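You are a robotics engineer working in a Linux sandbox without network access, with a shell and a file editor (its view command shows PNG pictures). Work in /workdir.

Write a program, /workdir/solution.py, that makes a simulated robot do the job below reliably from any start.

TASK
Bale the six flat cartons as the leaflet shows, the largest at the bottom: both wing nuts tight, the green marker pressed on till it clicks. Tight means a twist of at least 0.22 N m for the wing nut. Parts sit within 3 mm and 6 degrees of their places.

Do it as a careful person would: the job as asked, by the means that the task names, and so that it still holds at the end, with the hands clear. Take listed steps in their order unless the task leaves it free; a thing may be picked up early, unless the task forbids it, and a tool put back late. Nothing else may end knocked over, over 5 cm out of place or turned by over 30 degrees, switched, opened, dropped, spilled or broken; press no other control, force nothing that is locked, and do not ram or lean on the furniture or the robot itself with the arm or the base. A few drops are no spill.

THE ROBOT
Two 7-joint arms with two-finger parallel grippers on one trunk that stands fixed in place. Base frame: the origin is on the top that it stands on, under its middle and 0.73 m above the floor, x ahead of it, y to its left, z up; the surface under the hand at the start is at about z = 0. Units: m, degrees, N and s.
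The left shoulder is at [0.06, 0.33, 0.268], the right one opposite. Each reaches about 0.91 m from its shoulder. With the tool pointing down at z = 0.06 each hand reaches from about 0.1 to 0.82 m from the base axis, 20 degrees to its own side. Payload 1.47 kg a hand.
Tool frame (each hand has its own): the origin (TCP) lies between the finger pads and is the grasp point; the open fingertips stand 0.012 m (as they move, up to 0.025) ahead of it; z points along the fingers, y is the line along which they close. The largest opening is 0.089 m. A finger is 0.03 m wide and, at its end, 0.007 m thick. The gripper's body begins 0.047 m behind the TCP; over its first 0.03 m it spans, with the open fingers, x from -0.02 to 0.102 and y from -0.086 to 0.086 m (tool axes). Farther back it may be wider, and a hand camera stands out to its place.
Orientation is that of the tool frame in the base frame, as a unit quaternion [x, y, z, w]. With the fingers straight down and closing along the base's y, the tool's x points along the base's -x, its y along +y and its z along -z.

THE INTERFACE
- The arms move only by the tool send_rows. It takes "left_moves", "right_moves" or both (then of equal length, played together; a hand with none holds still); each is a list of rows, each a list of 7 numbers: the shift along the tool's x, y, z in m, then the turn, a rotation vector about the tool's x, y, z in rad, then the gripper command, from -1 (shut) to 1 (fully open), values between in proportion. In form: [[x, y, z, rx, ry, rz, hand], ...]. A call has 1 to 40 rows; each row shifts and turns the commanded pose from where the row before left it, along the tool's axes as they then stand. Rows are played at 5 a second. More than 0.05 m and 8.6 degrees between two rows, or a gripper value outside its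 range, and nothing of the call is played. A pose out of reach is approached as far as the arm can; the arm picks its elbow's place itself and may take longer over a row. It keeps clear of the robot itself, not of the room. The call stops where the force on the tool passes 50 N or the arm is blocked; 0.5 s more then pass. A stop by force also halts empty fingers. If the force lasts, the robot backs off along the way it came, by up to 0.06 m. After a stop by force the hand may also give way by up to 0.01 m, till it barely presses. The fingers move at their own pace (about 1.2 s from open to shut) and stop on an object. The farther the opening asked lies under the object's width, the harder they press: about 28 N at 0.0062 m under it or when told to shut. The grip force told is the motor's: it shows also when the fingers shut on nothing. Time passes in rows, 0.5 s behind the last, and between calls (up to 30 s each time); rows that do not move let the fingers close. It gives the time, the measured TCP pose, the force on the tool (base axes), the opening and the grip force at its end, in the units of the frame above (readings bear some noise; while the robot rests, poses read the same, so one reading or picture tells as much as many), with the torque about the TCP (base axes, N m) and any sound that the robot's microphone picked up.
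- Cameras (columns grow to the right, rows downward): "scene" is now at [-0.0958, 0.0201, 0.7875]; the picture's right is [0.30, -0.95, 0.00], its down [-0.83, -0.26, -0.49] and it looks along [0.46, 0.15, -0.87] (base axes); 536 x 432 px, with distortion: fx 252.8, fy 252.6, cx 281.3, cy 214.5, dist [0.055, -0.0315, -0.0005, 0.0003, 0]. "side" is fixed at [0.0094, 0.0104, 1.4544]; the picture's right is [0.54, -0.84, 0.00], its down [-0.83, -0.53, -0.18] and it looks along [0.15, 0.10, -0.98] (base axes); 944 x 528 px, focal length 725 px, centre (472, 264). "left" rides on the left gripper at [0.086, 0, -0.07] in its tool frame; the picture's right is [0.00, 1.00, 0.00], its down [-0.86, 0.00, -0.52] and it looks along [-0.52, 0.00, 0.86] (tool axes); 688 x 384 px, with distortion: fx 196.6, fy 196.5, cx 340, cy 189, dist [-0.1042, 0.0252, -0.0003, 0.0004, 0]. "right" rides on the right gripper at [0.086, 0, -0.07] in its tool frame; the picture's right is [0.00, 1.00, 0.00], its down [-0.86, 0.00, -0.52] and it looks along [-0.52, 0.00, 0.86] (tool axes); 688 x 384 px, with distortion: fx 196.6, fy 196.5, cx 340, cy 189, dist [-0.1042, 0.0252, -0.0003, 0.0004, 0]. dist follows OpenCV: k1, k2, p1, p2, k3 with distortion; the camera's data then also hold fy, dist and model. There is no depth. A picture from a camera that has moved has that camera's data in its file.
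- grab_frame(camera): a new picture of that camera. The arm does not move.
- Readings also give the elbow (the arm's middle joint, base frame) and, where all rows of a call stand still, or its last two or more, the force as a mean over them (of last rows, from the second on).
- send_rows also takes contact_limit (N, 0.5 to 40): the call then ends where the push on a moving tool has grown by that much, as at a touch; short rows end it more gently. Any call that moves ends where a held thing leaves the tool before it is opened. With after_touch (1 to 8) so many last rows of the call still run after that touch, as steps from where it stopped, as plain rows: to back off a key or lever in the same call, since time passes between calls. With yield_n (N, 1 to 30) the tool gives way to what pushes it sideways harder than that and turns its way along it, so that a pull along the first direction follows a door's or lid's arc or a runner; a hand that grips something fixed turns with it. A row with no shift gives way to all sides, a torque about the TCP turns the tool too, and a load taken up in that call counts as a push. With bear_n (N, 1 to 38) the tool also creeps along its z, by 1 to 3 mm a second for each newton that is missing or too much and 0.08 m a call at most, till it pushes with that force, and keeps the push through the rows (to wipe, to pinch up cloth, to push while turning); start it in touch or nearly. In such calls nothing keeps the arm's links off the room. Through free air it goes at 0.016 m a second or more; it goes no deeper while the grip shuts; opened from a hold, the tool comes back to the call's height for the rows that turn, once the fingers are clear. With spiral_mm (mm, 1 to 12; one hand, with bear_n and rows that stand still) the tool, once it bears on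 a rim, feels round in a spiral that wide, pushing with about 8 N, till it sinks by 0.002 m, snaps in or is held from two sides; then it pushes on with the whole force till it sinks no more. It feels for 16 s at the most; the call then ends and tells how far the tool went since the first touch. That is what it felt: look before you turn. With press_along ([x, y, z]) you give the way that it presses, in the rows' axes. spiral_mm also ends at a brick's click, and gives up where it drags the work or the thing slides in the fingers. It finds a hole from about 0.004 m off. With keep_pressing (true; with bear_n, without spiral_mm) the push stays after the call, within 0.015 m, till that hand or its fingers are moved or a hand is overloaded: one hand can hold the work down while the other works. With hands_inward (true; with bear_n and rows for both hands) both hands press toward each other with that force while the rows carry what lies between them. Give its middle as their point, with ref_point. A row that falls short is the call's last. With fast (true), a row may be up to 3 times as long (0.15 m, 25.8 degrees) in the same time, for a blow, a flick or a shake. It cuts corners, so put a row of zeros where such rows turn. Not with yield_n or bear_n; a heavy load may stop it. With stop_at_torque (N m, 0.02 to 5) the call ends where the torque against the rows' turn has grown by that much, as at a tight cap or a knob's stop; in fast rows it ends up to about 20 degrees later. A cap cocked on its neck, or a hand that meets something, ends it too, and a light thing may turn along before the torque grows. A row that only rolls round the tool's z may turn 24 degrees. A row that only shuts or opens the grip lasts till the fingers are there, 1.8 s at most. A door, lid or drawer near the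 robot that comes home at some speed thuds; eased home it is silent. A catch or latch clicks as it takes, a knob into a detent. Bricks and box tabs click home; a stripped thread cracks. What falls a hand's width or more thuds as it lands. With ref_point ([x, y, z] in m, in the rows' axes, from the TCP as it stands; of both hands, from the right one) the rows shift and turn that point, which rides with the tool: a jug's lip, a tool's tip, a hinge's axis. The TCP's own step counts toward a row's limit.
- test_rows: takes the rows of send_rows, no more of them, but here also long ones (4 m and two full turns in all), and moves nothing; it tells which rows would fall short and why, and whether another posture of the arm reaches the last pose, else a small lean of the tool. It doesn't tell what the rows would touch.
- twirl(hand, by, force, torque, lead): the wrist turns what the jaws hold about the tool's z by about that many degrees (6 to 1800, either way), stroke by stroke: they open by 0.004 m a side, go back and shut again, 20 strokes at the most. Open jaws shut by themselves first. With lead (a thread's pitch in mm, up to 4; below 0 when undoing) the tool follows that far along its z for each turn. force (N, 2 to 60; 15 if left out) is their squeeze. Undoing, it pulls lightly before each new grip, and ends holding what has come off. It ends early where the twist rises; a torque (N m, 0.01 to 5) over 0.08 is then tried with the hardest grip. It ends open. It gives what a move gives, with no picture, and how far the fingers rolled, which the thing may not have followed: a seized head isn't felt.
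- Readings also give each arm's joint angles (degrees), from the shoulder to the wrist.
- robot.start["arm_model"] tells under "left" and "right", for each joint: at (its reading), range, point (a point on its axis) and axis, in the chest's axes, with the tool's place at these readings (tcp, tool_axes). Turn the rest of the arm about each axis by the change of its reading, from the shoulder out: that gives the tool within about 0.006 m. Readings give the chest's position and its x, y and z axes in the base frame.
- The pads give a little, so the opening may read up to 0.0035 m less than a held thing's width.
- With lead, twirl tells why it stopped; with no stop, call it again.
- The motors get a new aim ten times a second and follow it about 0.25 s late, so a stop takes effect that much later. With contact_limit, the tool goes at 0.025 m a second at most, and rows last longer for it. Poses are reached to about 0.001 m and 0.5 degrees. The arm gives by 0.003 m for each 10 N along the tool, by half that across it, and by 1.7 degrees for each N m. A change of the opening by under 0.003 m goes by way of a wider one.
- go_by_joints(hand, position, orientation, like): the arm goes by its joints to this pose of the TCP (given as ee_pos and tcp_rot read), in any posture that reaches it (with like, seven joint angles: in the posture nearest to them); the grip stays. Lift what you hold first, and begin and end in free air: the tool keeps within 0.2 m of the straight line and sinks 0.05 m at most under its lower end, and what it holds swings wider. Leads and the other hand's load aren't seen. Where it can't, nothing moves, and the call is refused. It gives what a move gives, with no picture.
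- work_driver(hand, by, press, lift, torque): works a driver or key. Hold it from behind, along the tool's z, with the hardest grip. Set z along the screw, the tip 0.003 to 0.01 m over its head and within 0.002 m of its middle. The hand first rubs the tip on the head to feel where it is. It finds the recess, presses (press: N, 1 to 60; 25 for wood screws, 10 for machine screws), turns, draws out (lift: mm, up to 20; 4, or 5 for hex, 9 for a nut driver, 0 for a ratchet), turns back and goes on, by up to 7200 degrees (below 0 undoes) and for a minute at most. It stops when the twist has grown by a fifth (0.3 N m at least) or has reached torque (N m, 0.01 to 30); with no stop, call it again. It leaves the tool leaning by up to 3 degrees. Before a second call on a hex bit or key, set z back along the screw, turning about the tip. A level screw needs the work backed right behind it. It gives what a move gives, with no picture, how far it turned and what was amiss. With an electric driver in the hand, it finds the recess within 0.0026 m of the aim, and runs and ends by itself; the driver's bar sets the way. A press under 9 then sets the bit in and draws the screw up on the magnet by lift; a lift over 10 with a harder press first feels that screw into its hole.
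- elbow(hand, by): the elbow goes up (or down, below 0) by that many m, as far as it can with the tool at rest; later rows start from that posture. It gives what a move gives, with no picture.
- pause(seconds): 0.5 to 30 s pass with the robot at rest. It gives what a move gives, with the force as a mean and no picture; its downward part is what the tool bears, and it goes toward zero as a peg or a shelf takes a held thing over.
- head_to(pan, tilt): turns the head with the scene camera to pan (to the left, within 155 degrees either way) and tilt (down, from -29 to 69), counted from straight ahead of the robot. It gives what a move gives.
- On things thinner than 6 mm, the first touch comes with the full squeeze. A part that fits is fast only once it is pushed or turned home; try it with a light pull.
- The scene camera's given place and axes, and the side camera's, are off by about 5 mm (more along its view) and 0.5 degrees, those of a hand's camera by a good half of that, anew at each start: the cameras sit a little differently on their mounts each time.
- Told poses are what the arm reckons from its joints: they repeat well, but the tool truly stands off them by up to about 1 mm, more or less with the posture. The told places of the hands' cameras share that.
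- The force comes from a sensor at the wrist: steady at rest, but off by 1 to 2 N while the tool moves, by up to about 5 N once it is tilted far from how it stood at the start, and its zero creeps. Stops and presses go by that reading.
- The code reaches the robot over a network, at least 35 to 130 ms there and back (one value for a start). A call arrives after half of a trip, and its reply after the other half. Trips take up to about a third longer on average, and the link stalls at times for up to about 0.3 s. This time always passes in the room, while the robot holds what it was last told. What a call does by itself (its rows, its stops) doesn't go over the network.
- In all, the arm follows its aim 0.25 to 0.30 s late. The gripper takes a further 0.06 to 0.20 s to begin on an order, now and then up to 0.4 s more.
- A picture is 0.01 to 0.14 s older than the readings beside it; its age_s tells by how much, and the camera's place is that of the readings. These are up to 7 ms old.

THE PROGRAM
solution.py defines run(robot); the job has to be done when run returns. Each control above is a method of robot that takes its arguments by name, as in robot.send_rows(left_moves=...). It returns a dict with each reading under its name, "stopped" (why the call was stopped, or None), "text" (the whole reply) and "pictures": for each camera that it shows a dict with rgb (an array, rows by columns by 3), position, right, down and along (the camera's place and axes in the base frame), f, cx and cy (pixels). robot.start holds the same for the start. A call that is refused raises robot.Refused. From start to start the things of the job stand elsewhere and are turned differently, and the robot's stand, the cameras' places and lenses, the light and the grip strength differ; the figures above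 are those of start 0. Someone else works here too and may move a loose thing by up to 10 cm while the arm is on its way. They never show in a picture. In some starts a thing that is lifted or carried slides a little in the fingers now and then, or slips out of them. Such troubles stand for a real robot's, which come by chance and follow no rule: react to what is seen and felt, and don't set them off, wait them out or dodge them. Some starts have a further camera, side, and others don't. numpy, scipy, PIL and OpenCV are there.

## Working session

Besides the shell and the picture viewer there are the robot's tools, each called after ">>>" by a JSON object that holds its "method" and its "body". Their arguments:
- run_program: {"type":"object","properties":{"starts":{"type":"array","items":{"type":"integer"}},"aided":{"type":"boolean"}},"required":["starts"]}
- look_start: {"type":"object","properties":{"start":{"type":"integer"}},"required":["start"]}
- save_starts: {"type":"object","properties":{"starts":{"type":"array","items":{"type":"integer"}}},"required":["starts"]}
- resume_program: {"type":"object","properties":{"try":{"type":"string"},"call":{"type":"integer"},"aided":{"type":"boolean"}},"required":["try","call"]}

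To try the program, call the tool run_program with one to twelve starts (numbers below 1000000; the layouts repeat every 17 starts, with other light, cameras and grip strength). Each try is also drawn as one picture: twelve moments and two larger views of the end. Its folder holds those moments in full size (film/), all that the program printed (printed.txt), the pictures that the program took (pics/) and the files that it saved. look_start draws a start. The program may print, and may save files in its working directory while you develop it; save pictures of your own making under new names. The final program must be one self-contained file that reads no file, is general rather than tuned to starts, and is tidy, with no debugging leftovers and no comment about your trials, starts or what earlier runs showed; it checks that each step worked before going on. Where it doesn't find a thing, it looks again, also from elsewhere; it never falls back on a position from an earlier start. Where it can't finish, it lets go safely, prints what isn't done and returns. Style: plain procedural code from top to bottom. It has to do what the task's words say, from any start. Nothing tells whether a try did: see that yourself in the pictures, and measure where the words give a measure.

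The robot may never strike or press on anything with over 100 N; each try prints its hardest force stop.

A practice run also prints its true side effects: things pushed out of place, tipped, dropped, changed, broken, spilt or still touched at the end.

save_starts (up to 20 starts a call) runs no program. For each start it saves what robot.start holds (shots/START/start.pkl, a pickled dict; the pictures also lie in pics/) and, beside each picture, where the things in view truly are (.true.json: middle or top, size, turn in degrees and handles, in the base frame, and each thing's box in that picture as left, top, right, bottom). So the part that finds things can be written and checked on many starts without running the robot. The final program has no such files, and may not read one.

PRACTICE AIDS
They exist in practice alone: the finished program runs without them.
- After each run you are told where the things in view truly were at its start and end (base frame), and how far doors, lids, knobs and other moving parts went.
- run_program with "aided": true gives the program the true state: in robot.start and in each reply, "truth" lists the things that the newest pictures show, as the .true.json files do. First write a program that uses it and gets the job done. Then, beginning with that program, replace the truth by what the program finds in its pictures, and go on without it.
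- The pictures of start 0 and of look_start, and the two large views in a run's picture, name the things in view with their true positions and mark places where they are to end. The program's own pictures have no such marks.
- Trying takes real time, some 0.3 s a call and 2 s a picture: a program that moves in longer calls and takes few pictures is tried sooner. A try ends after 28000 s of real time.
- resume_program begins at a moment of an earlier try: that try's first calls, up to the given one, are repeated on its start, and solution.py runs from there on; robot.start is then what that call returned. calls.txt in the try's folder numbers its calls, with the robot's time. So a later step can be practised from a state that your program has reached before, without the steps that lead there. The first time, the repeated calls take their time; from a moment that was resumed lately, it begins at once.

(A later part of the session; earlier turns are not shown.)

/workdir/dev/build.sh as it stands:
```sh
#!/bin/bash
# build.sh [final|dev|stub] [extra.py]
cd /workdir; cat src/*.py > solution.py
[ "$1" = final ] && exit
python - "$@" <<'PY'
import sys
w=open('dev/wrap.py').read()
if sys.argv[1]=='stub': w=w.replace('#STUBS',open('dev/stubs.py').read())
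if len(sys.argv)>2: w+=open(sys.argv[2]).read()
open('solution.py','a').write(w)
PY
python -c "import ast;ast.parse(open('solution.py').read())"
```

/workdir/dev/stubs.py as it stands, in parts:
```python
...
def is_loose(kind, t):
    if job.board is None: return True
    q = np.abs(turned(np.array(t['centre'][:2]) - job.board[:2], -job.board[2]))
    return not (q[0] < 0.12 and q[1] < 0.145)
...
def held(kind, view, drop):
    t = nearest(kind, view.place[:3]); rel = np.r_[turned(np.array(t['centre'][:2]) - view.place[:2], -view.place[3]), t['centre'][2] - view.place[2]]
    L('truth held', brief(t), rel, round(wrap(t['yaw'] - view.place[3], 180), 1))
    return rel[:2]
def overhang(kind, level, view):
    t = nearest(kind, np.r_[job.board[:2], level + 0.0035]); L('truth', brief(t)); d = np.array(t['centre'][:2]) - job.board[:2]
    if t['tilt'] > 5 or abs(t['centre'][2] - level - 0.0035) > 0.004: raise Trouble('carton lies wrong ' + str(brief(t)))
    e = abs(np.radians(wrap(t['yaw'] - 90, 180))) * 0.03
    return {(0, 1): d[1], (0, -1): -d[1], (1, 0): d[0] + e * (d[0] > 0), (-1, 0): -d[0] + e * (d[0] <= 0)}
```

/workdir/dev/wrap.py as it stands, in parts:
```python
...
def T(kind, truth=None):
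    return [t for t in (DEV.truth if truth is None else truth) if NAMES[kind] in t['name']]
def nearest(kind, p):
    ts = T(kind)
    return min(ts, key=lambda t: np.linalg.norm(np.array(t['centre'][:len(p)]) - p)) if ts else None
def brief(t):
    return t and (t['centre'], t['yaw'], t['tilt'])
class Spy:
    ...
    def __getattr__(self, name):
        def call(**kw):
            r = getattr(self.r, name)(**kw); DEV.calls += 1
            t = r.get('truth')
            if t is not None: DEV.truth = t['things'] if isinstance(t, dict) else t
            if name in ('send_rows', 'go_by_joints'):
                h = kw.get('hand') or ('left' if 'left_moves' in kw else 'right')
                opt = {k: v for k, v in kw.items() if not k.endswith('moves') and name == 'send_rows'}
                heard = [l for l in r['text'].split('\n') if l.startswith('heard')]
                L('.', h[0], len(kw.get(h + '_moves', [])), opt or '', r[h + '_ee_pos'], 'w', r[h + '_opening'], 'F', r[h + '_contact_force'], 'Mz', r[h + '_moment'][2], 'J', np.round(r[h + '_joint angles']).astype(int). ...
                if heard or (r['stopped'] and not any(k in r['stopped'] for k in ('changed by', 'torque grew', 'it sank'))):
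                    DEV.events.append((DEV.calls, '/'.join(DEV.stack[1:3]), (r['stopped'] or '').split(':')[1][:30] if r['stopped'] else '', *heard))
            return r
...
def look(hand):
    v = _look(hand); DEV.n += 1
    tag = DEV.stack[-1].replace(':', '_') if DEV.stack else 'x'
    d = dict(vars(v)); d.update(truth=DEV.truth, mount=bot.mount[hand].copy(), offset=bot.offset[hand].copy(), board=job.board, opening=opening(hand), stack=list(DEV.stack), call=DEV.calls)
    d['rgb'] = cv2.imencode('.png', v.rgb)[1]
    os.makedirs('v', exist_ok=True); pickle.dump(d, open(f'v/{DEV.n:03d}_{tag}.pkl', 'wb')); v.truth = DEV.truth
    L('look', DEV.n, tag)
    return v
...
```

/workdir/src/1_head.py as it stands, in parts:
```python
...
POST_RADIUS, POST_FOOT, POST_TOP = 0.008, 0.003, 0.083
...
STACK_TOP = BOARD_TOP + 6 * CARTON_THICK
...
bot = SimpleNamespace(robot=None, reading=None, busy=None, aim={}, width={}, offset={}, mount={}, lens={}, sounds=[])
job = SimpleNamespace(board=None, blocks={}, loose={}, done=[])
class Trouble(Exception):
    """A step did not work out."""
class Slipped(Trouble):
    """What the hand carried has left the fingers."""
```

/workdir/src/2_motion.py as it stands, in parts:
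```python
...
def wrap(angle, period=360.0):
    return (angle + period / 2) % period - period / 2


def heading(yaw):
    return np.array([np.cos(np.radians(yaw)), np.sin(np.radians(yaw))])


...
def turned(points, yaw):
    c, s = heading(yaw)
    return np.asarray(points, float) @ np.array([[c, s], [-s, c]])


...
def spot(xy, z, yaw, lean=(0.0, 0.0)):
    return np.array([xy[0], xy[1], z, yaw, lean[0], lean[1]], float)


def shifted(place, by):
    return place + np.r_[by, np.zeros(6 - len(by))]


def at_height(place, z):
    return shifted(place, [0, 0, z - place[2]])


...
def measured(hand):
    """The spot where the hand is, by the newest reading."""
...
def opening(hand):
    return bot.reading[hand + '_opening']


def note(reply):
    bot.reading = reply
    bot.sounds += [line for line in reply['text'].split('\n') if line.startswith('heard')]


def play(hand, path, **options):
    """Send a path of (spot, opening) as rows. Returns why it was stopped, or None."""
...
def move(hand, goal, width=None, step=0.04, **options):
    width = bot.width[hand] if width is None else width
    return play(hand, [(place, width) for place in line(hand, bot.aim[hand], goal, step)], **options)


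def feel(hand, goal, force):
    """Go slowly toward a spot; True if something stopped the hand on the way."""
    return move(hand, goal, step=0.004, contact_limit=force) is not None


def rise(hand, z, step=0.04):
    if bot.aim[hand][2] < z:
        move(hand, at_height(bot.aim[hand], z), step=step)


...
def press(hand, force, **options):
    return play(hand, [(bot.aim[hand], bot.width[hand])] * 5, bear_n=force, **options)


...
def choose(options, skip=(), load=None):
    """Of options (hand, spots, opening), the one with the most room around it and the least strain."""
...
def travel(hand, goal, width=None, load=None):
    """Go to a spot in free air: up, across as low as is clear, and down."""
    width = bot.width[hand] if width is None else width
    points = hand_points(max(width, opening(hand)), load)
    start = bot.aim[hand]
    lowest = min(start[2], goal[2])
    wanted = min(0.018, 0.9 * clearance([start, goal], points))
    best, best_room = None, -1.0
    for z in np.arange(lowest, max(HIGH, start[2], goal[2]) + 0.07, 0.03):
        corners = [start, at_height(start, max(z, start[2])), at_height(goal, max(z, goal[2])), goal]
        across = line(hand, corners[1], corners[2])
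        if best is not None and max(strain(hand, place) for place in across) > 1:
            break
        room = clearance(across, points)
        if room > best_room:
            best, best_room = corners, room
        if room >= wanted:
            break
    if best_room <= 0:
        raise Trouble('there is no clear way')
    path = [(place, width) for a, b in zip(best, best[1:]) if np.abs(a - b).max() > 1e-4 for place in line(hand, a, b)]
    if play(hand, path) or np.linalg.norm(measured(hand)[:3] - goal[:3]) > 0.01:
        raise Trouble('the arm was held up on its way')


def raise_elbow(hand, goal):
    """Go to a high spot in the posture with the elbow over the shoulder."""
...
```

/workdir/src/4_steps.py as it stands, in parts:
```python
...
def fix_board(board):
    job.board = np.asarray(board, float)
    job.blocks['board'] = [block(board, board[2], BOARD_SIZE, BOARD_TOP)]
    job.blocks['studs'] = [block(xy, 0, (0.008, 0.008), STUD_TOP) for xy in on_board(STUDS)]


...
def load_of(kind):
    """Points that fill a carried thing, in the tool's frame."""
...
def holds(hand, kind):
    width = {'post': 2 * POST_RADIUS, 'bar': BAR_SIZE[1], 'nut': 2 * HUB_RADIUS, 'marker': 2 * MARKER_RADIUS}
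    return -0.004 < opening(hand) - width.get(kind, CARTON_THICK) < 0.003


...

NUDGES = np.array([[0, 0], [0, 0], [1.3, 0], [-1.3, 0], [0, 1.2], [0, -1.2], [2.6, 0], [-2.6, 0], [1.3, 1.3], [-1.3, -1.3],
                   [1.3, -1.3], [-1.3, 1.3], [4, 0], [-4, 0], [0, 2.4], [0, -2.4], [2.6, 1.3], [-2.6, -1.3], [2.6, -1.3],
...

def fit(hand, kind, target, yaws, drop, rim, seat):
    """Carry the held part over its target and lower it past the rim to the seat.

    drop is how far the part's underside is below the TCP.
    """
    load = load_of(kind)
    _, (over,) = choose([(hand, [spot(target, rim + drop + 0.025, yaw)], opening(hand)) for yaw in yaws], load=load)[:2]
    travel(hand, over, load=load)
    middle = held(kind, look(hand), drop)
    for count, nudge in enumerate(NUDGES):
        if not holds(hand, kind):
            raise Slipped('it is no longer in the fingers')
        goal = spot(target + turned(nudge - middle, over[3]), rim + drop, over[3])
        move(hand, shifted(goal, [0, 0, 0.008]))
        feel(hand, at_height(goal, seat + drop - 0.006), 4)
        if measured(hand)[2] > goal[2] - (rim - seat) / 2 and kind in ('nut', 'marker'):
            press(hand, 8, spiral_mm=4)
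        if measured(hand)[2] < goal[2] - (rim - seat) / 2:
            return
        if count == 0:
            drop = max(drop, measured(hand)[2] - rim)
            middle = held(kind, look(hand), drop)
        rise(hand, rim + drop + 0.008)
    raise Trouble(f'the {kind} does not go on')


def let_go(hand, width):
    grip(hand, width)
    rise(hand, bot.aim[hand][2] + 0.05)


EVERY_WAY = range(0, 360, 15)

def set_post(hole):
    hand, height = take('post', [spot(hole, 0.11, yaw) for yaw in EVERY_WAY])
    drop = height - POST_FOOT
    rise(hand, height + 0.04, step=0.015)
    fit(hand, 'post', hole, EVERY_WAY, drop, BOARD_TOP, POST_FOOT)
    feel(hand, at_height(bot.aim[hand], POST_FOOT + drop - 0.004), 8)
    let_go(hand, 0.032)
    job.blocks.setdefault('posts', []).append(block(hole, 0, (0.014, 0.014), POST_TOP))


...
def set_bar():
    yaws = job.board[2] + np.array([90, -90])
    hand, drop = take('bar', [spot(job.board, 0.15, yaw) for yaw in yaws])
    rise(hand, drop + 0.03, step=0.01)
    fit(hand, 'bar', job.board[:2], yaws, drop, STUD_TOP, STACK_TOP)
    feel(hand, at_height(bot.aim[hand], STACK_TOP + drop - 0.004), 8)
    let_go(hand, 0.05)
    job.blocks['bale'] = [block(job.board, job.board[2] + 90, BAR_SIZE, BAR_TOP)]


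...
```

```bash
cd /workdir; grep ' \. ' runs/023_start1/log.txt | awk '$5>6 || NR<3' | sed -E 's/ F \[[^]]*\] Mz [^ ]*//; s/ +/ /g' | cut -c1-110 | head -64
```

```text
 1 0.0 . r 0 [0.2399, -0.5702, 0.3301] w 0.089 J [-53, -35, 0, 132, 0, 83, 0] 
 2 3.6 . l 0 [0.2398, 0.5695, 0.3299] w 0.089 J [-54, -35, 0, 132, 0, 84, 0] 
 3 7.4 . l 19 [0.3502, 0.4405, 0.3295] w 0.089 J [-11, -33, -7, 130, -4, 83, -107] 
 9 16.2 . l 12 [0.2397, 0.5715, 0.3303] w 0.089 J [-38, -36, -11, 131, -6, 84, -54] 
 10 19.4 . r 19 [0.3507, -0.2694, 0.3302] w 0.089 J [0, -36, 8, 132, 5, 84, -84] 
 19 32.7 . r 7 [0.3157, 0.1003, 0.0572] w 0.0 J [24, 25, 36, 121, -22, 41, 16] 
 20 34.9 . r 7 {'contact_limit': 3} [0.3159, 0.1005, 0.0444] w 0.0 J [25, 27, 35, 121, -24, 39, 17] row 6 (rig
 21 36.6 . r 17 [0.3151, 0.14, 0.1704] w 0.089 J [45, 16, 18, 107, -6, 58, 139] 
 24 41.9 . r 12 [0.2756, 0.1003, 0.17] w 0.089 J [36, 7, 28, 120, -4, 54, 48] 
 27 47.0 . r 11 [0.3149, 0.0607, 0.1699] w 0.089 J [28, 4, 29, 123, -2, 54, -44] 
 30 51.1 . r 12 [0.3353, 0.1008, 0.1699] w 0.089 J [24, 14, 36, 113, -9, 56, -128] 
 33 55.4 . r 33 [0.2392, -0.5704, 0.33] w 0.089 J [-48, -35, -4, 131, -2, 84, -58] 
 34 62.8 . l 16 [0.3136, 0.06, 0.0558] w 0.0 J [-22, 2, 68, 149, -4, 30, 3] 
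 36 68.4 . l 16 [0.3147, 0.1405, 0.1706] w 0.0883 J [8, -30, 27, 152, 16, 56, -149] 
 39 73.4 . l 10 [0.2745, 0.1001, 0.1704] w 0.0883 J [-3, -39, 47, 151, 31, 62, -71] 
 42 77.3 . l 12 [0.3154, 0.06, 0.1699] w 0.0883 J [-30, -44, 68, 139, 44, 68, 10] 
 45 81.6 . l 13 [0.3351, 0.0997, 0.1705] w 0.0883 J [-43, -62, 68, 140, 56, 82, 90] 
 48 86.1 . l 20 [0.2206, -0.209, 0.13] w 0.032 J [-52, -49, 108, 100, 50, 70, -2] 
 52 93.1 . l 12 {'contact_limit': 5} [0.22, -0.2094, 0.0605] w 0.032 J [-57, -50, 120, 102, 50, 59, -2] 
 55 98.9 . l 17 [0.4163, 0.1605, 0.1017] w 0.016 J [-26, -4, 52, 143, 5, 40, -83] 
 59 105.2 . l 8 {'contact_limit': 4} [0.4174, 0.1608, 0.0593] w 0.016 J [-30, 7, 54, 144, -11, 32, -71] row 8 
 63 111.1 . l 12 [0.2695, -0.2088, 0.1303] w 0.0317 J [27, 38, 52, 97, -33, 62, -30] 
 67 116.6 . l 12 {'contact_limit': 5} [0.2693, -0.209, 0.0607] w 0.0317 J [30, 43, 47, 99, -38, 55, -28] 
 70 122.4 . l 12 [0.4172, 0.0393, 0.1024] w 0.016 J [-17, 16, 58, 128, -19, 45, -52] 
 74 127.6 . l 8 {'contact_limit': 4} [0.4177, 0.0392, 0.0773] w 0.016 J [-14, 20, 54, 129, -24, 41, -48] row 4
 79 131.9 . l 8 {'contact_limit': 4} [0.4174, 0.04, 0.0768] w 0.016 J [-14, 20, 53, 129, -25, 42, -48] row 4 (
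 82 135.1 . l 8 {'contact_limit': 4} [0.4182, 0.0408, 0.0773] w 0.016 J [-14, 20, 54, 129, -24, 42, -49] row 4
 85 138.3 . l 8 {'contact_limit': 4} [0.417, 0.0392, 0.0771] w 0.016 J [-13, 20, 53, 129, -24, 42, -48] row 4 
 88 141.5 . l 8 {'contact_limit': 4} [0.4171, 0.0408, 0.0615] w 0.016 J [-12, 22, 51, 130, -26, 39, -47] row 8
 92 147.3 . l 12 [0.2202, -0.1608, 0.1305] w 0.0317 J [27, 22, 49, 114, -21, 53, 57] 
 96 152.7 . l 12 {'contact_limit': 5} [0.2202, -0.1606, 0.0602] w 0.0317 J [31, 30, 44, 116, -30, 45, 62] 
 99 158.6 . l 21 [0.2123, 0.16, 0.1024] w 0.016 J [29, -43, 24, 173, 21, 50, -147] 
 103 165.6 . l 8 {'contact_limit': 4} [0.2143, 0.1589, 0.0608] w 0.016 J [29, -32, 26, 175, 23, 36, -147] row 
 107 171.4 . l 9 [0.2679, -0.1613, 0.1294] w 0.0317 J [28, 24, 43, 109, -21, 54, -39] 
 111 176.0 . l 12 {'contact_limit': 5} [0.2692, -0.1613, 0.0608] w 0.0317 J [32, 32, 38, 112, -27, 46, -35] 
 118 185.9 . l 8 {'contact_limit': 4} [0.2126, 0.0388, 0.0625] w 0.0157 J [15, -12, 51, 157, 17, 32, -115] row
 122 191.6 . l 23 [0.3152, 0.4039, 0.258] w 0.0275 J [-44, -46, 21, 147, 16, 78, -32] 
 126 199.0 . l 12 {'contact_limit': 5} [0.3153, 0.4036, 0.1879] w 0.0275 J [-43, -44, 25, 157, 19, 65, -33] 
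 129 204.9 . l 22 [0.3615, 0.0996, 0.2696] w 0.0067 J [-18, 15, 49, 100, 10, 104, -57] 
 131 211.1 . l 16 {'contact_limit': 4} [0.3416, 0.0994, 0.1599] w 0.0067 J [-16, 18, 47, 115, 8, 86, -59] 
 132 214.9 . l 16 [0.3625, 0.0996, 0.055] w 0.0858 J [-12, 23, 43, 126, -2, 60, -57] 
 133 218.8 . l 8 [0.3785, 0.1001, 0.0864] w 0.0858 J [-12, 21, 44, 122, 0, 66, -58] 
 146 234.3 . l 13 [0.3152, 0.4721, 0.2574] w 0.0282 J [-50, -39, 17, 144, 11, 74, -40] 
 150 239.9 . l 12 {'contact_limit': 5} [0.3152, 0.4714, 0.1878] w 0.0282 J [-50, -36, 20, 154, 13, 61, -40] 
 153 246.1 . l 22 [0.3624, 0.1001, 0.2768] w 0.0067 J [-18, 15, 50, 99, 10, 105, -56] 
 155 252.2 . l 16 {'contact_limit': 4} [0.3421, 0.1004, 0.1666] w 0.0067 J [-17, 18, 48, 115, 8, 88, -59] 
 156 256.1 . l 16 [0.3631, 0.0996, 0.0625] w 0.0851 J [-13, 22, 44, 126, -1, 61, -57] 
 157 260.0 . l 8 [0.3789, 0.1001, 0.0937] w 0.0851 J [-15, 21, 46, 122, -1, 67, -57] 
 170 275.4 . l 13 [0.3153, 0.3406, 0.2331] w 0.0275 J [-41, -53, 30, 152, 24, 78, -27] 
 174 280.9 . l 12 {'contact_limit': 5} [0.316, 0.34, 0.1621] w 0.0275 J [-39, -49, 36, 161, 29, 65, -28] 
 177 286.9 . l 20 [0.3653, 0.0998, 0.2644] w 0.0067 J [-18, 16, 49, 100, 9, 104, -56] 
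 179 292.6 . l 15 {'contact_limit': 4} [0.3449, 0.0998, 0.1546] w 0.0067 J [-18, 20, 49, 115, 6, 86, -58] 
 180 296.3 . l 16 [0.3566, 0.1005, 0.0691] w 0.0851 J [-15, 21, 47, 127, -1, 62, -56] 
 181 300.1 . l 8 [0.3725, 0.0998, 0.1005] w 0.0851 J [-16, 19, 47, 122, 0, 68, -57] 
 194 316.3 . l 13 [0.3163, 0.4419, 0.2328] w 0.0282 J [-51, -42, 22, 149, 16, 72, -39] 
 198 322.7 . l 12 {'contact_limit': 5} [0.3166, 0.4419, 0.1631] w 0.0282 J [-50, -38, 26, 158, 18, 58, -39] 
 201 328.7 . l 19 [0.367, 0.1001, 0.2721] w 0.0067 J [-21, 17, 53, 99, 9, 104, -55] 
 203 334.2 . l 16 {'contact_limit': 4} [0.3465, 0.1005, 0.1646] w 0.0067 J [-19, 20, 50, 114, 6, 87, -57] row 
 204 338.3 . l 16 [0.3571, 0.0987, 0.076] w 0.0851 J [-16, 20, 48, 126, 0, 63, -57] 
 205 342.2 . l 8 [0.3731, 0.0991, 0.1072] w 0.0851 J [-17, 18, 49, 122, 1, 68, -58] 
```

```bash
cd /workdir; cat > dev/x1.py <<'EOF'
def bale():
    hand = 'left'; bot.width[hand] = 0; bot.busy = hand
    fix_board([0.315, 0.1, 0])
    c = spot([0.4169, 0.0407], 0.0773, bot.aim[hand][3])
    for mode in ('spiral', 'rub3'):
        for d in ((1.2, 0), (0, 1.2), (-1.5, -1), (2, 2), (0, -3)):
            rise(hand, 0.085); move(hand, shifted(c, [d[0] / 1000, d[1] / 1000, 0.006]))
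            feel(hand, shifted(c, [d[0] / 1000, d[1] / 1000, -0.02]), 3); z0 = measured(hand)[2]; t0 = bot.reading['clock']
            if mode == 'spiral': press(hand, 8, spiral_mm=4)
            else:
                a = bot.aim[hand].copy(); k = np.arange(1, 41)
                path = [(shifted(a, [*(0.00008 * i * heading(i * 30)), 0]), 0) for i in k]
                play(hand, path, bear_n=3)
            m = measured(hand); t = nearest('post', m[:3])
            print(mode, d, round(z0, 4), ((m - c)[:3] * 1000).round(1), brief(t), (bot.reading['stopped'] or '')[30:70], round(bot.reading['clock'] - t0), bot.reading['left_contact_force'])
            if m[2] < 0.07:
                move(hand, at_height(c, m[2]))
            rise(hand, 0.085, step=0.01)
    raise Trouble('end')
EOF
dev/build.sh stub dev/x1.py; sed -n '72,77p' runs/023_start1/calls.txt
```

```text
72 126.7 s grab_frame
73 127.6 s send_rows
74 129.0 s send_rows
75 130.1 s pause
76 130.2 s grab_frame
77 131.1 s send_rows
```

>>> {"method": "resume_program", "body": {"try": "023_start1", "call": 76, "aided": true}}

```text
start 1: the program ran to its end; ended at 280 s after 56 calls; force stops 0; side effects: bale post3 is still touched; picture: runs/024_start1/film.png
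truly, at the start (base frame, m): guide post middle [0.221, -0.161, 0.043], turned 90.0 degrees; guide post middle [0.269, -0.161, 0.043], turned 90.0 degrees; guide post middle [0.221, -0.209, 0.043], turned 90.0 degrees; guide post middle [0.269, -0.209, 0.043], turned 90.0 degrees; large flat carton middle [0.315, 0.472, 0.098], turned 0.0 degrees; large flat carton middle [0.315, 0.404, 0.098], turned 0.0 degrees; medium flat carton middle [0.315, 0.442, 0.086], turned 0.0 degrees; medium flat carton middle [0.315, 0.34, 0.086], turned 0.0 degrees; small flat carton middle [0.315, 0.374, 0.073], turned 0.0 degrees; small flat carton middle [0.315, 0.306, 0.073], turned 0.0 degrees; press bar middle [0.34, -0.099, 0.014], turned -7.0 degrees; wing nut middle [0.209, -0.278, 0.012], turned 68.0 degrees; wing nut middle [0.296, -0.263, 0.012], turned 113.0 degrees; bale marker middle [0.462, -0.188, 0.009], turned 140.0 degrees; leaflet middle [0.563, 0.194, 0.133], turned -89.0 degrees
truly, at the end (base frame, m): guide post middle [0.221, -0.161, 0.043], turned 90.0 degrees; guide post middle [0.269, -0.161, 0.043], turned 90.0 degrees; guide post middle [0.417, 0.16, 0.043], turned 30.0 degrees; guide post middle [0.413, 0.04, 0.066], turned 109.0 degrees; large flat carton middle [0.315, 0.472, 0.098], turned 0.0 degrees; large flat carton middle [0.315, 0.404, 0.098], turned 0.0 degrees; medium flat carton middle [0.315, 0.442, 0.086], turned 0.0 degrees; medium flat carton middle [0.315, 0.34, 0.086], turned 0.0 degrees; small flat carton middle [0.315, 0.374, 0.073], turned 0.0 degrees; small flat carton middle [0.315, 0.306, 0.073], turned 0.0 degrees; press bar middle [0.34, -0.099, 0.014], turned -7.0 degrees; wing nut middle [0.209, -0.278, 0.012], turned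 68.0 degrees; wing nut middle [0.296, -0.263, 0.012], turned 113.0 degrees; bale marker middle [0.462, -0.188, 0.009], turned 140.0 degrees; leaflet middle [0.563, 0.194, 0.133], turned -89.0 degrees; green return box left back ear middle [0.22, -0.594, 0.002], turned to 0.0 degrees (shut 90.0, open 0.0)
truly, parts that move: green return box left back ear turns from 90 (shut) to 0 (open) degrees: 0 at the start, 0 to 0 on the way, 0 at the end; green return box left lid wing turns from 90 (shut) to 0 (open) degrees: 0 at the start, 0 to 0 on the way, 0 at the end; green return box lid flap turns from 90 (shut) to 0 (open) degrees: -0 at the start, -0 to -0 on the way, -0 at the end; green return box lid turns from 90 (shut) to 0 (open) degrees: -0 at the start, -0 to -0 on the way, -0 at the end
spiral (1.2, 0) 0.0777 [ -1.1  -0.3 -15.8] ([0.416, 0.041, 0.043], 105.0, 1) it sank and bears again, or is held from 10 [-0.1, 0.0, 0.4]
spiral (0, 1.2) 0.0697 [  0.6   0.2 -16.2] ([0.417, 0.041, 0.043], 107.0, 2)  18 [-1.6, 3.3, 8.9]
spiral (-1.5, -1) 0.0769 [  0.8  -0.2 -16.3] ([0.417, 0.041, 0.043], 109.0, 0)  18 [-0.7, -1.5, 0.1]
spiral (2, 2) 0.0777 [  0.6   0.2 -16.5] ([0.417, 0.041, 0.043], 109.0, 1) it sank and bears again, or is held from 6 [-0.5, 0.4, 0.9]
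spiral (0, -3) 0.0778 [ -0.5  -0.2 -16.5] ([0.416, 0.04, 0.043], 109.0, 0) it sank and bears again, or is held from 6 [0.5, 0.7, 1.3]
rub3 (1.2, 0) 0.076 [  0.6   0.4 -16.6] ([0.417, 0.041, 0.043], 109.0, 1)  9 [1.0, -4.7, 2.5]
rub3 (0, 1.2) 0.0608 [  0.1   0.7 -16.5] ([0.417, 0.041, 0.043], 109.0, 2)  9 [2.0, -6.0, 1.6]
rub3 (-1.5, -1) 0.0728 [ -0.3   0.6 -16.6] ([0.416, 0.041, 0.043], 109.0, 1)  9 [1.7, -2.3, 2.7]
rub3 (2, 2) 0.0779 [ 0.8  1.4 -5.8] ([0.417, 0.042, 0.054], 109.0, 2)  9 [-1.1, -4.1, 1.4]
rub3 (0, -3) 0.0777 [-0.7 -0.6 -0.9] ([0.416, 0.04, 0.059], 109.0, 0)  9 [2.4, 0.7, 1.1]
Not finished: end
EXC Trouble('end') 56
events []
```

```bash
cd /workdir; python - <<'EOF'
s=open('/workdir/src/4_steps.py').read()
old=s[s.index('NUDGES = '):s.index('def let_go(')]
new='''def fit(hand, kind, target, yaws, drop, rim, seat):
    """Carry the held part over its target and lower it past the rim to the seat.

    drop is how far the part's underside is below the TCP.
    """
    load = load_of(kind)
    _, (over,), _ = choose([(hand, [spot(target, rim + drop + 0.025, yaw)], opening(hand)) for yaw in yaws], load=load)
    travel(hand, over, load=load)
    middle = held(kind, look(hand), drop)
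    for count, nudge in enumerate(np.array([[0, 0], [0, 0], [3, 0], [-3, 0], [0, 3], [0, -3], [6, 0], [-6, 0]]) / 1000):
        if not holds(hand, kind):
            raise Slipped('it is no longer in the fingers')
        goal = spot(target + turned(nudge - middle, over[3]), rim + drop, over[3])
        halfway = goal[2] - (rim - seat) / 2
        move(hand, shifted(goal, [0, 0, 0.008]))
        feel(hand, at_height(goal, seat + drop - 0.006), 3)
        if measured(hand)[2] > goal[2] - 0.002 and count == 0:
            drop, before = max(drop, measured(hand)[2] - rim), middle
            middle = held(kind, look(hand), drop)
            if np.linalg.norm(middle - before) > 0.0015:
                rise(hand, rim + drop + 0.008)
                continue
        if measured(hand)[2] > seat + drop + 0.003:
            press(hand, 8, spiral_mm=4)
        if measured(hand)[2] < halfway:
            return
        rise(hand, rim + drop + 0.008)
        middle = held(kind, look(hand), drop)
    raise Trouble(f'the {kind} does not go on')


'''
s=s.replace(old,new)
s=s.replace("    feel(hand, at_height(bot.aim[hand], POST_FOOT + drop - 0.004), 8)\n","").replace("    feel(hand, at_height(bot.aim[hand], STACK_TOP + drop - 0.004), 8)\n","")
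open('/workdir/src/4_steps.py','w').write(s)
s=open('/workdir/src/2_motion.py').read()
s=s.replace('''        raise Trouble('the arm was held up on its way')
''','''        raise Trouble('the arm was held up on its way')
    if bot.reading[hand + '_elbow'][2] < 0.5 and abs(bot.reading[hand + '_joint angles'][2]) > 35:
        note(bot.robot.elbow(hand=hand, by=0.1))
''')
open('/workdir/src/2_motion.py','w').write(s)
s=open('/workdir/dev/stubs.py').read()
s=s.replace("t = nearest(kind, np.r_[job.board[:2], level + 0.0035]); L","t = max([t for t in T(kind) if not is_loose(kind, t)], key=lambda t: t['centre'][2]); L")
open('/workdir/dev/stubs.py','w').write(s)
s=open('/workdir/dev/wrap.py').read()
s=s.replace("if name in ('send_rows', 'go_by_joints'):","if name in ('send_rows', 'go_by_joints', 'elbow'):").replace("opt or '', r[h","opt or (name if name != 'send_rows' else ''), r[h")
open('/workdir/dev/wrap.py','w').write(s)
EOF
dev/build.sh stub
```

```text
(no output)
```

>>> {"method": "run_program", "body": {"starts": [2,6,11], "aided": true}}

```text
start 2: the program ran to its end; ended at 926 s after 472 calls; force stops 0; side effects: none; picture: runs/025_start2/film.png
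truly, at the start (base frame, m): guide post middle [0.221, -0.161, 0.043], turned 90.0 degrees; guide post middle [0.269, -0.161, 0.043], turned 90.0 degrees; guide post middle [0.221, -0.209, 0.043], turned 90.0 degrees; guide post middle [0.269, -0.209, 0.043], turned 90.0 degrees; large flat carton middle [0.315, 0.472, 0.098], turned 0.0 degrees; large flat carton middle [0.315, 0.404, 0.098], turned 0.0 degrees; medium flat carton middle [0.315, 0.442, 0.086], turned 0.0 degrees; medium flat carton middle [0.315, 0.34, 0.086], turned 0.0 degrees; small flat carton middle [0.315, 0.374, 0.073], turned 0.0 degrees; small flat carton middle [0.315, 0.306, 0.073], turned 0.0 degrees; press bar middle [0.215, -0.096, 0.014], turned 2.0 degrees; wing nut middle [0.38, -0.279, 0.012], turned 95.0 degrees; wing nut middle [0.44, -0.128, 0.012], turned -96.0 degrees; bale marker middle [0.645, -0.139, 0.009], turned 47.0 degrees; leaflet middle [0.58, 0.137, 0.133], turned -97.0 degrees; green return box lid flap middle [0.33, -0.425, 0.002], turned to -0.0 degrees (shut 90.0, open 0.0)
truly, at the end (base frame, m): guide post middle [0.213, 0.16, 0.043], turned -57.0 degrees; guide post middle [0.213, 0.04, 0.043], turned 46.0 degrees; guide post middle [0.416, 0.16, 0.043], turned 29.0 degrees; guide post middle [0.416, 0.04, 0.043], turned 105.0 degrees; large flat carton middle [0.315, 0.101, 0.03], turned -90.0 degrees; large flat carton middle [0.315, 0.101, 0.024], turned -90.0 degrees; medium flat carton middle [0.315, 0.1, 0.044], turned -90.0 degrees; medium flat carton middle [0.315, 0.101, 0.037], turned -90.0 degrees; small flat carton middle [0.316, 0.1, 0.058], turned -90.0 degrees; small flat carton middle [0.315, 0.101, 0.051], turned -90.0 degrees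; press bar middle [0.315, 0.1, 0.076], turned -90.0 degrees; wing nut middle [0.315, -0.019, 0.089], turned -20.0 degrees; wing nut middle [0.315, 0.219, 0.089], turned 43.0 degrees; bale marker middle [0.645, -0.139, 0.009], turned 47.0 degrees; leaflet middle [0.58, 0.137, 0.133], turned -97.0 degrees; green return box lid flap middle [0.33, -0.425, 0.002], turned to -0.0 degrees (shut 90.0, open 0.0)
truly, parts that move: green return box lid flap turns from 90 (shut) to 0 (open) degrees: -0 at the start, -0 to -0 on the way, -0 at the end; green return box left back ear turns from 90 (shut) to 0 (open) degrees: 0 at the start, 0 to 0 on the way, 0 at the end; green return box left lid wing turns from 90 (shut) to 0 (open) degrees: 0 at the start, 0 to 0 on the way, 0 at the end; green return box lid turns from 90 (shut) to 0 (open) degrees: -0 at the start, -0 to -0 on the way, -0 at the end; green return box right lid wing turns from 90 (shut) to 0 (open) degrees: 0 at the start, 0 to 0 on the way, 0 at the end
Not finished: no hand can get there
EXC Trouble('no hand can get there') 472
events []

start 6: the program ran to its end; ended at 249 s after 128 calls; force stops 0; side effects: none; picture: runs/025_start6/film.png
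truly, at the start (base frame, m): guide post middle [0.221, 0.039, 0.043], turned 90.0 degrees; guide post middle [0.269, 0.039, 0.043], turned 90.0 degrees; guide post middle [0.221, -0.009, 0.043], turned 90.0 degrees; guide post middle [0.269, -0.009, 0.043], turned 90.0 degrees; large flat carton middle [0.315, 0.672, 0.098], turned 0.0 degrees; large flat carton middle [0.315, 0.604, 0.098], turned 0.0 degrees; medium flat carton middle [0.315, 0.642, 0.086], turned 0.0 degrees; medium flat carton middle [0.315, 0.54, 0.086], turned 0.0 degrees; small flat carton middle [0.315, 0.574, 0.073], turned 0.0 degrees; small flat carton middle [0.315, 0.506, 0.073], turned 0.0 degrees; press bar middle [0.119, -0.07, 0.014], turned -71.0 degrees; wing nut middle [0.332, -0.031, 0.012], turned 120.0 degrees; wing nut middle [0.397, 0.027, 0.012], turned 148.0 degrees; bale marker middle [0.519, -0.023, 0.009], turned 10.0 degrees; green return box lid flap middle [0.33, -0.225, 0.002], turned to -0.0 degrees (shut 90.0, open 0.0)
truly, at the end (base frame, m): guide post middle [0.213, 0.36, 0.043], turned 33.0 degrees; guide post middle [0.213, 0.24, 0.043], turned 101.0 degrees; guide post middle [0.417, 0.36, 0.043], turned 135.0 degrees; guide post middle [0.416, 0.24, 0.043], turned 105.0 degrees; large flat carton middle [0.315, 0.672, 0.098], turned 0.0 degrees; large flat carton middle [0.312, 0.3, 0.024], turned -90.0 degrees; medium flat carton middle [0.315, 0.642, 0.086], turned 0.0 degrees; medium flat carton middle [0.315, 0.54, 0.086], turned 0.0 degrees; small flat carton middle [0.315, 0.574, 0.073], turned 0.0 degrees; small flat carton middle [0.315, 0.506, 0.073], turned 0.0 degrees; press bar middle [0.119, -0.07, 0.014], turned -71.0 degrees; wing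 nut middle [0.332, -0.031, 0.012], turned 120.0 degrees; wing nut middle [0.397, 0.027, 0.012], turned 148.0 degrees; bale marker middle [0.519, -0.023, 0.009], turned 10.0 degrees; green return box left front ear middle [0.22, -0.569, 0.002], turned to -0.0 degrees (shut 90.0, open 0.0); green return box front wall middle [0.33, -0.572, 0.002], turned to -0.0 degrees (shut 90.0, open 0.0)
truly, parts that move: green return box lid flap turns from 90 (shut) to 0 (open) degrees: -0 at the start, -0 to -0 on the way, -0 at the end; green return box left front ear turns from 90 (shut) to 0 (open) degrees: -0 at the start, -0 to -0 on the way, -0 at the end; green return box front wall turns from 90 (shut) to 0 (open) degrees: -0 at the start, -0 to -0 on the way, -0 at the end; green return box lid turns from 90 (shut) to 0 (open) degrees: -0 at the start, -0 to -0 on the way, -0 at the end; green return box left side turns from 90 (shut) to 0 (open) degrees: -0 at the start, -0 to -0 on the way, -0 at the end; green return box left lid wing turns from 90 (shut) to 0 (open) degrees: 0 at the start, 0 to 0 on the way, 0 at the end
Not finished: there is no clear way
EXC Trouble('there is no clear way') 128
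events []

start 11: the program ran to its end; ended at 902 s after 458 calls; force stops 0; side effects: none; picture: runs/025_start11/film.png
truly, at the start (base frame, m): guide post middle [0.221, -0.211, 0.043], turned 90.0 degrees; guide post middle [0.269, -0.211, 0.043], turned 90.0 degrees; guide post middle [0.221, -0.259, 0.043], turned 90.0 degrees; guide post middle [0.269, -0.259, 0.043], turned 90.0 degrees; large flat carton middle [0.315, 0.422, 0.098], turned 0.0 degrees; large flat carton middle [0.315, 0.354, 0.098], turned 0.0 degrees; medium flat carton middle [0.315, 0.392, 0.086], turned 0.0 degrees; medium flat carton middle [0.315, 0.29, 0.086], turned 0.0 degrees; small flat carton middle [0.315, 0.324, 0.073], turned 0.0 degrees; small flat carton middle [0.315, 0.256, 0.073], turned 0.0 degrees; press bar middle [0.336, -0.363, 0.014], turned -176.0 degrees; wing nut middle [0.344, -0.17, 0.012], turned 92.0 degrees; wing nut middle [0.405, -0.157, 0.012], turned 42.0 degrees; bale marker middle [0.44, -0.23, 0.009], turned -174.0 degrees; leaflet middle [0.58, 0.061, 0.133], turned -100.0 degrees
truly, at the end (base frame, m): guide post middle [0.214, 0.11, 0.043], turned -56.0 degrees; guide post middle [0.214, -0.009, 0.043], turned 78.0 degrees; guide post middle [0.417, 0.11, 0.043], turned 30.0 degrees; guide post middle [0.417, -0.01, 0.043], turned 105.0 degrees; large flat carton middle [0.314, 0.051, 0.03], turned -90.0 degrees; large flat carton middle [0.315, 0.051, 0.024], turned -90.0 degrees; medium flat carton middle [0.314, 0.051, 0.044], turned -90.0 degrees; medium flat carton middle [0.314, 0.049, 0.037], turned -90.0 degrees; small flat carton middle [0.315, 0.051, 0.058], turned -90.0 degrees; small flat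 carton middle [0.314, 0.05, 0.051], turned -90.0 degrees; press bar middle [0.315, 0.05, 0.076], turned -90.0 degrees; wing nut middle [0.315, -0.069, 0.089], turned -24.0 degrees; wing nut middle [0.315, 0.169, 0.089], turned 114.0 degrees; bale marker middle [0.315, 0.05, 0.087], turned -130.0 degrees; green return box left lid wing middle [0.232, -0.553, 0.002], turned to 0.0 degrees (shut 90.0, open 0.0); green return box left back ear middle [0.219, -0.644, 0.002], turned to 0.0 degrees (shut 90.0, open 0.0)
truly, parts that move: green return box left lid wing turns from 90 (shut) to 0 (open) degrees: 0 at the start, 0 to 0 on the way, 0 at the end; green return box left back ear turns from 90 (shut) to 0 (open) degrees: 0 at the start, 0 to 0 on the way, 0 at the end; green return box lid flap turns from 90 (shut) to 0 (open) degrees: -0 at the start, -0 to -0 on the way, -0 at the end; green return box lid turns from 90 (shut) to 0 (open) degrees: -0 at the start, -0 to -0 on the way, -0 at the end; green return box right lid wing turns from 90 (shut) to 0 (open) degrees: 0 at the start, 0 to 0 on the way, 0 at the end
events [(455, 'set_marker:', '', 'heard: snap')]
```

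```bash
cd /workdir; for s in 2 6 11; do ls -l --time-style=full-iso runs/025_start$s/v | sed -n '2p;$p' | cut -c30-; done; tail -42 runs/025_start6/log.txt | cut -c1-170 | grep -v "^ *[~^]"; grep -h -E "truth|spiral" runs/025_start{2,11}/log.txt | grep -v "take\|< " | grep -E "held|spiral" | cut -c1-175
```

```text
94 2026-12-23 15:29:33.278119689 +0000 001_survey_.pkl
62 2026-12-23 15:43:25.163628000 +0000 049_fit_rightnut.pkl
67 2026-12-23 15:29:34.415248233 +0000 001_survey_.pkl
35 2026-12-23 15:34:38.104949738 +0000 023_square_carton_large.pkl
78 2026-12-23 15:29:35.330731027 +0000 001_survey_.pkl
92 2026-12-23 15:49:09.981417693 +0000 047_fit_rightmarker.pkl
 120   231.5      . l 2  [0.3506, 0.2998, 0.2201] w 0.0067 F [0.0, 0.5, -0.7] Mz 0.06 J [11, 1, -7, 119, 2, 100, -87]  
 121   232.6      . l 16 {'contact_limit': 4} [0.342, 0.2996, 0.1599] w 0.0067 F [0.0, 0.4, -1.0] Mz 0.05 J [10, 4, -7, 126, 3, 90, -87]  
 122   236.4      . l 16  [0.3625, 0.2993, 0.0552] w 0.0853 F [0.8, 0.8, -0.8] Mz 0.04 J [10, 8, -6, 138, 3, 61, -88]  
 123   240.2      . l 7  [0.3784, 0.2998, 0.086] w 0.0847 F [-0.1, 0.4, -0.9] Mz 0.04 J [10, 6, -6, 134, 3, 67, -88]  
 124   242.3      . l 2  [0.3776, 0.2998, 0.1508] w 0.0847 F [0.0, 0.2, -0.8] Mz 0.02 J [10, -1, -6, 130, 2, 78, -87]  
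 124   243.5    > square_carton large 0.02
 125   243.5      . l 4  [0.3141, 0.3006, 0.2097] w 0.0887 F [0.4, 0.2, -0.5] Mz -0.02 J [12, -44, -4, 157, -3, 68, -80]  
 127   246.0      look 23 square_carton_large
 127   246.0      > overhang large 0.02
 127   246.0        truth ([0.312, 0.3, 0.024], -90.0, 0)
 127   246.0      < overhang {(0, 1): np.float64(0.0), (0, -1): np.float64(-0.0), (1, 0): np.float64(-0.0030000000000000027), (-1, 0): np.float64(0.0030000000000000027)}
 127   246.0      > push_edge large 0.02 (-1, 0)
 128   246.0        . l 12  [0.2403, 0.5712, 0.329] w 0.0887 F [-0.2, 0.2, -0.8] Mz -0.02 J [-24, -38, -20, 131, -12, 85, -46]  
 128   249.2      ! push_edge Trouble('there is no clear way')
 128   249.2    ! square_carton Trouble('there is no clear way')
 128   249.2  ! bale Trouble('there is no clear way')
Traceback (most recent call last):
  File "solution.py", line 802, in run
    _run(Spy(robot))
  File "solution.py", line 698, in run
    bale()
  File "solution.py", line 743, in g
    r = f(*a, **k)
  File "solution.py", line 674, in bale
    square_carton(kind, BOARD_TOP + count * CARTON_THICK)
  File "solution.py", line 743, in g
    r = f(*a, **k)
  File "solution.py", line 582, in square_carton
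    push_edge(kind, level, side)
  File "solution.py", line 743, in g
    r = f(*a, **k)
  File "solution.py", line 559, in push_edge
    travel(hand, shifted(outer, [0, 0, 0.014]), 0)
  File "solution.py", line 278, in travel
    raise Trouble('there is no clear way')
<run_path>.Trouble: there is no clear way

  59   109.2          truth held ([0.418, 0.159, 0.083], 29.0, 0) [-0.0008  0.0002 -0.0174] -45.7
  63   112.7          truth held ([0.418, 0.16, 0.059], 29.0, 0) [-0.0003 -0.0002 -0.0178] -45.7
  64   112.7        . l 5 {'bear_n': 8, 'spiral_mm': 4} [0.416, 0.1607, 0.0605] w 0.016 F [0.0, -0.1, 1.0] Mz -0.02 J [20, 4, 5, 145, 0, 32, -80] row 5 (left hand): it sank an
  76   133.8          truth held ([0.418, 0.04, 0.085], 105.0, 0) [ 0.0001 -0.0002 -0.0162] 30.3
  80   137.5          truth held ([0.417, 0.04, 0.059], 105.0, 0) [ 0.0002 -0.     -0.0165] 29.8
  81   137.5        . l 5 {'bear_n': 8, 'spiral_mm': 4} [0.4163, 0.0401, 0.0596] w 0.016 F [-0.4, 0.2, 0.9] Mz -0.02 J [24, 14, 15, 130, -6, 36, -61] row 5 (left hand): it san
  93   160.8          truth held ([0.213, 0.159, 0.085], -60.0, 0) [-0.0004 -0.0002 -0.0168] -60.2
 107   180.9          truth held ([0.212, 0.039, 0.085], 46.0, 1) [-0.0003 -0.0004 -0.017 ] 30.8
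 266   447.3          truth held ([0.315, 0.132, 0.14], -90.0, 0) [ 0.0319  0.0001 -0.0133] 0.0
 282   479.9          truth held ([0.312, -0.02, 0.135], -20.0, 0) [-0.0018  0.0003 -0.0166] -0.7
 286   483.8          truth held ([0.315, -0.02, 0.11], -20.0, 0) [-0.0012  0.0001 -0.017 ] -0.7
 287   483.8        . r 5 {'bear_n': 8, 'spiral_mm': 4} [0.3164, -0.0193, 0.1125] w 0.0189 F [-0.8, 0.8, -0.5] Mz 0.01 J [5, -3, 46, 140, 2, 43, -111] row 5 (right hand): it s
 340   623.0          truth held ([0.313, 0.22, 0.134], 169.0, 0) [-0.0009  0.0001 -0.017 ] -6.1
 344   626.7          truth held ([0.315, 0.22, 0.11], 169.0, 0) [-0.0014 -0.0003 -0.017 ] -6.1
 345   626.7        . r 5 {'bear_n': 8, 'spiral_mm': 4} [0.3161, 0.2187, 0.114] w 0.0189 F [-0.5, -0.2, 0.5] Mz 0.03 J [52, 34, 17, 91, -11, 56, -104] row 5 (right hand): it s
  59   105.9          truth held ([0.416, 0.11, 0.085], 30.0, 1) [-0.0008 -0.0001 -0.017 ] -45.1
  74   127.9          truth held ([0.417, -0.01, 0.084], 105.0, 0) [ 0.      0.0003 -0.0174] 30.0
  89   152.0          truth held ([0.212, 0.11, 0.083], -60.0, 0) [-0.0005 -0.0002 -0.0184] -59.8
 104   172.8          truth held ([0.212, -0.011, 0.085], 75.0, 0) [-0.001   0.     -0.0158] 44.7
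 269   448.1          truth held ([0.315, 0.019, 0.139], -90.0, 0) [ 0.0312 -0.0001 -0.0142] 0.2
 283   477.8          truth held ([0.314, -0.071, 0.138], -25.0, 0) [-0.001  -0.0008 -0.0175] -0.3
 339   626.0          truth held ([0.314, 0.17, 0.137], -102.0, 0) [ 0.0003 -0.0004 -0.0173] 0.0
 342   628.9        . l 5 {'bear_n': 8, 'spiral_mm': 4} [0.3157, 0.1712, 0.1112] w 0.0189 F [2.8, 4.6, -0.9] Mz 0.02 J [-109, 29, 138, 159, -26, 46, 129] row 5 (left hand): it
 451   888.2          truth held ([0.314, 0.049, 0.123], -130.0, 0) [ 0.0009  0.0004 -0.0195] 65.2
```

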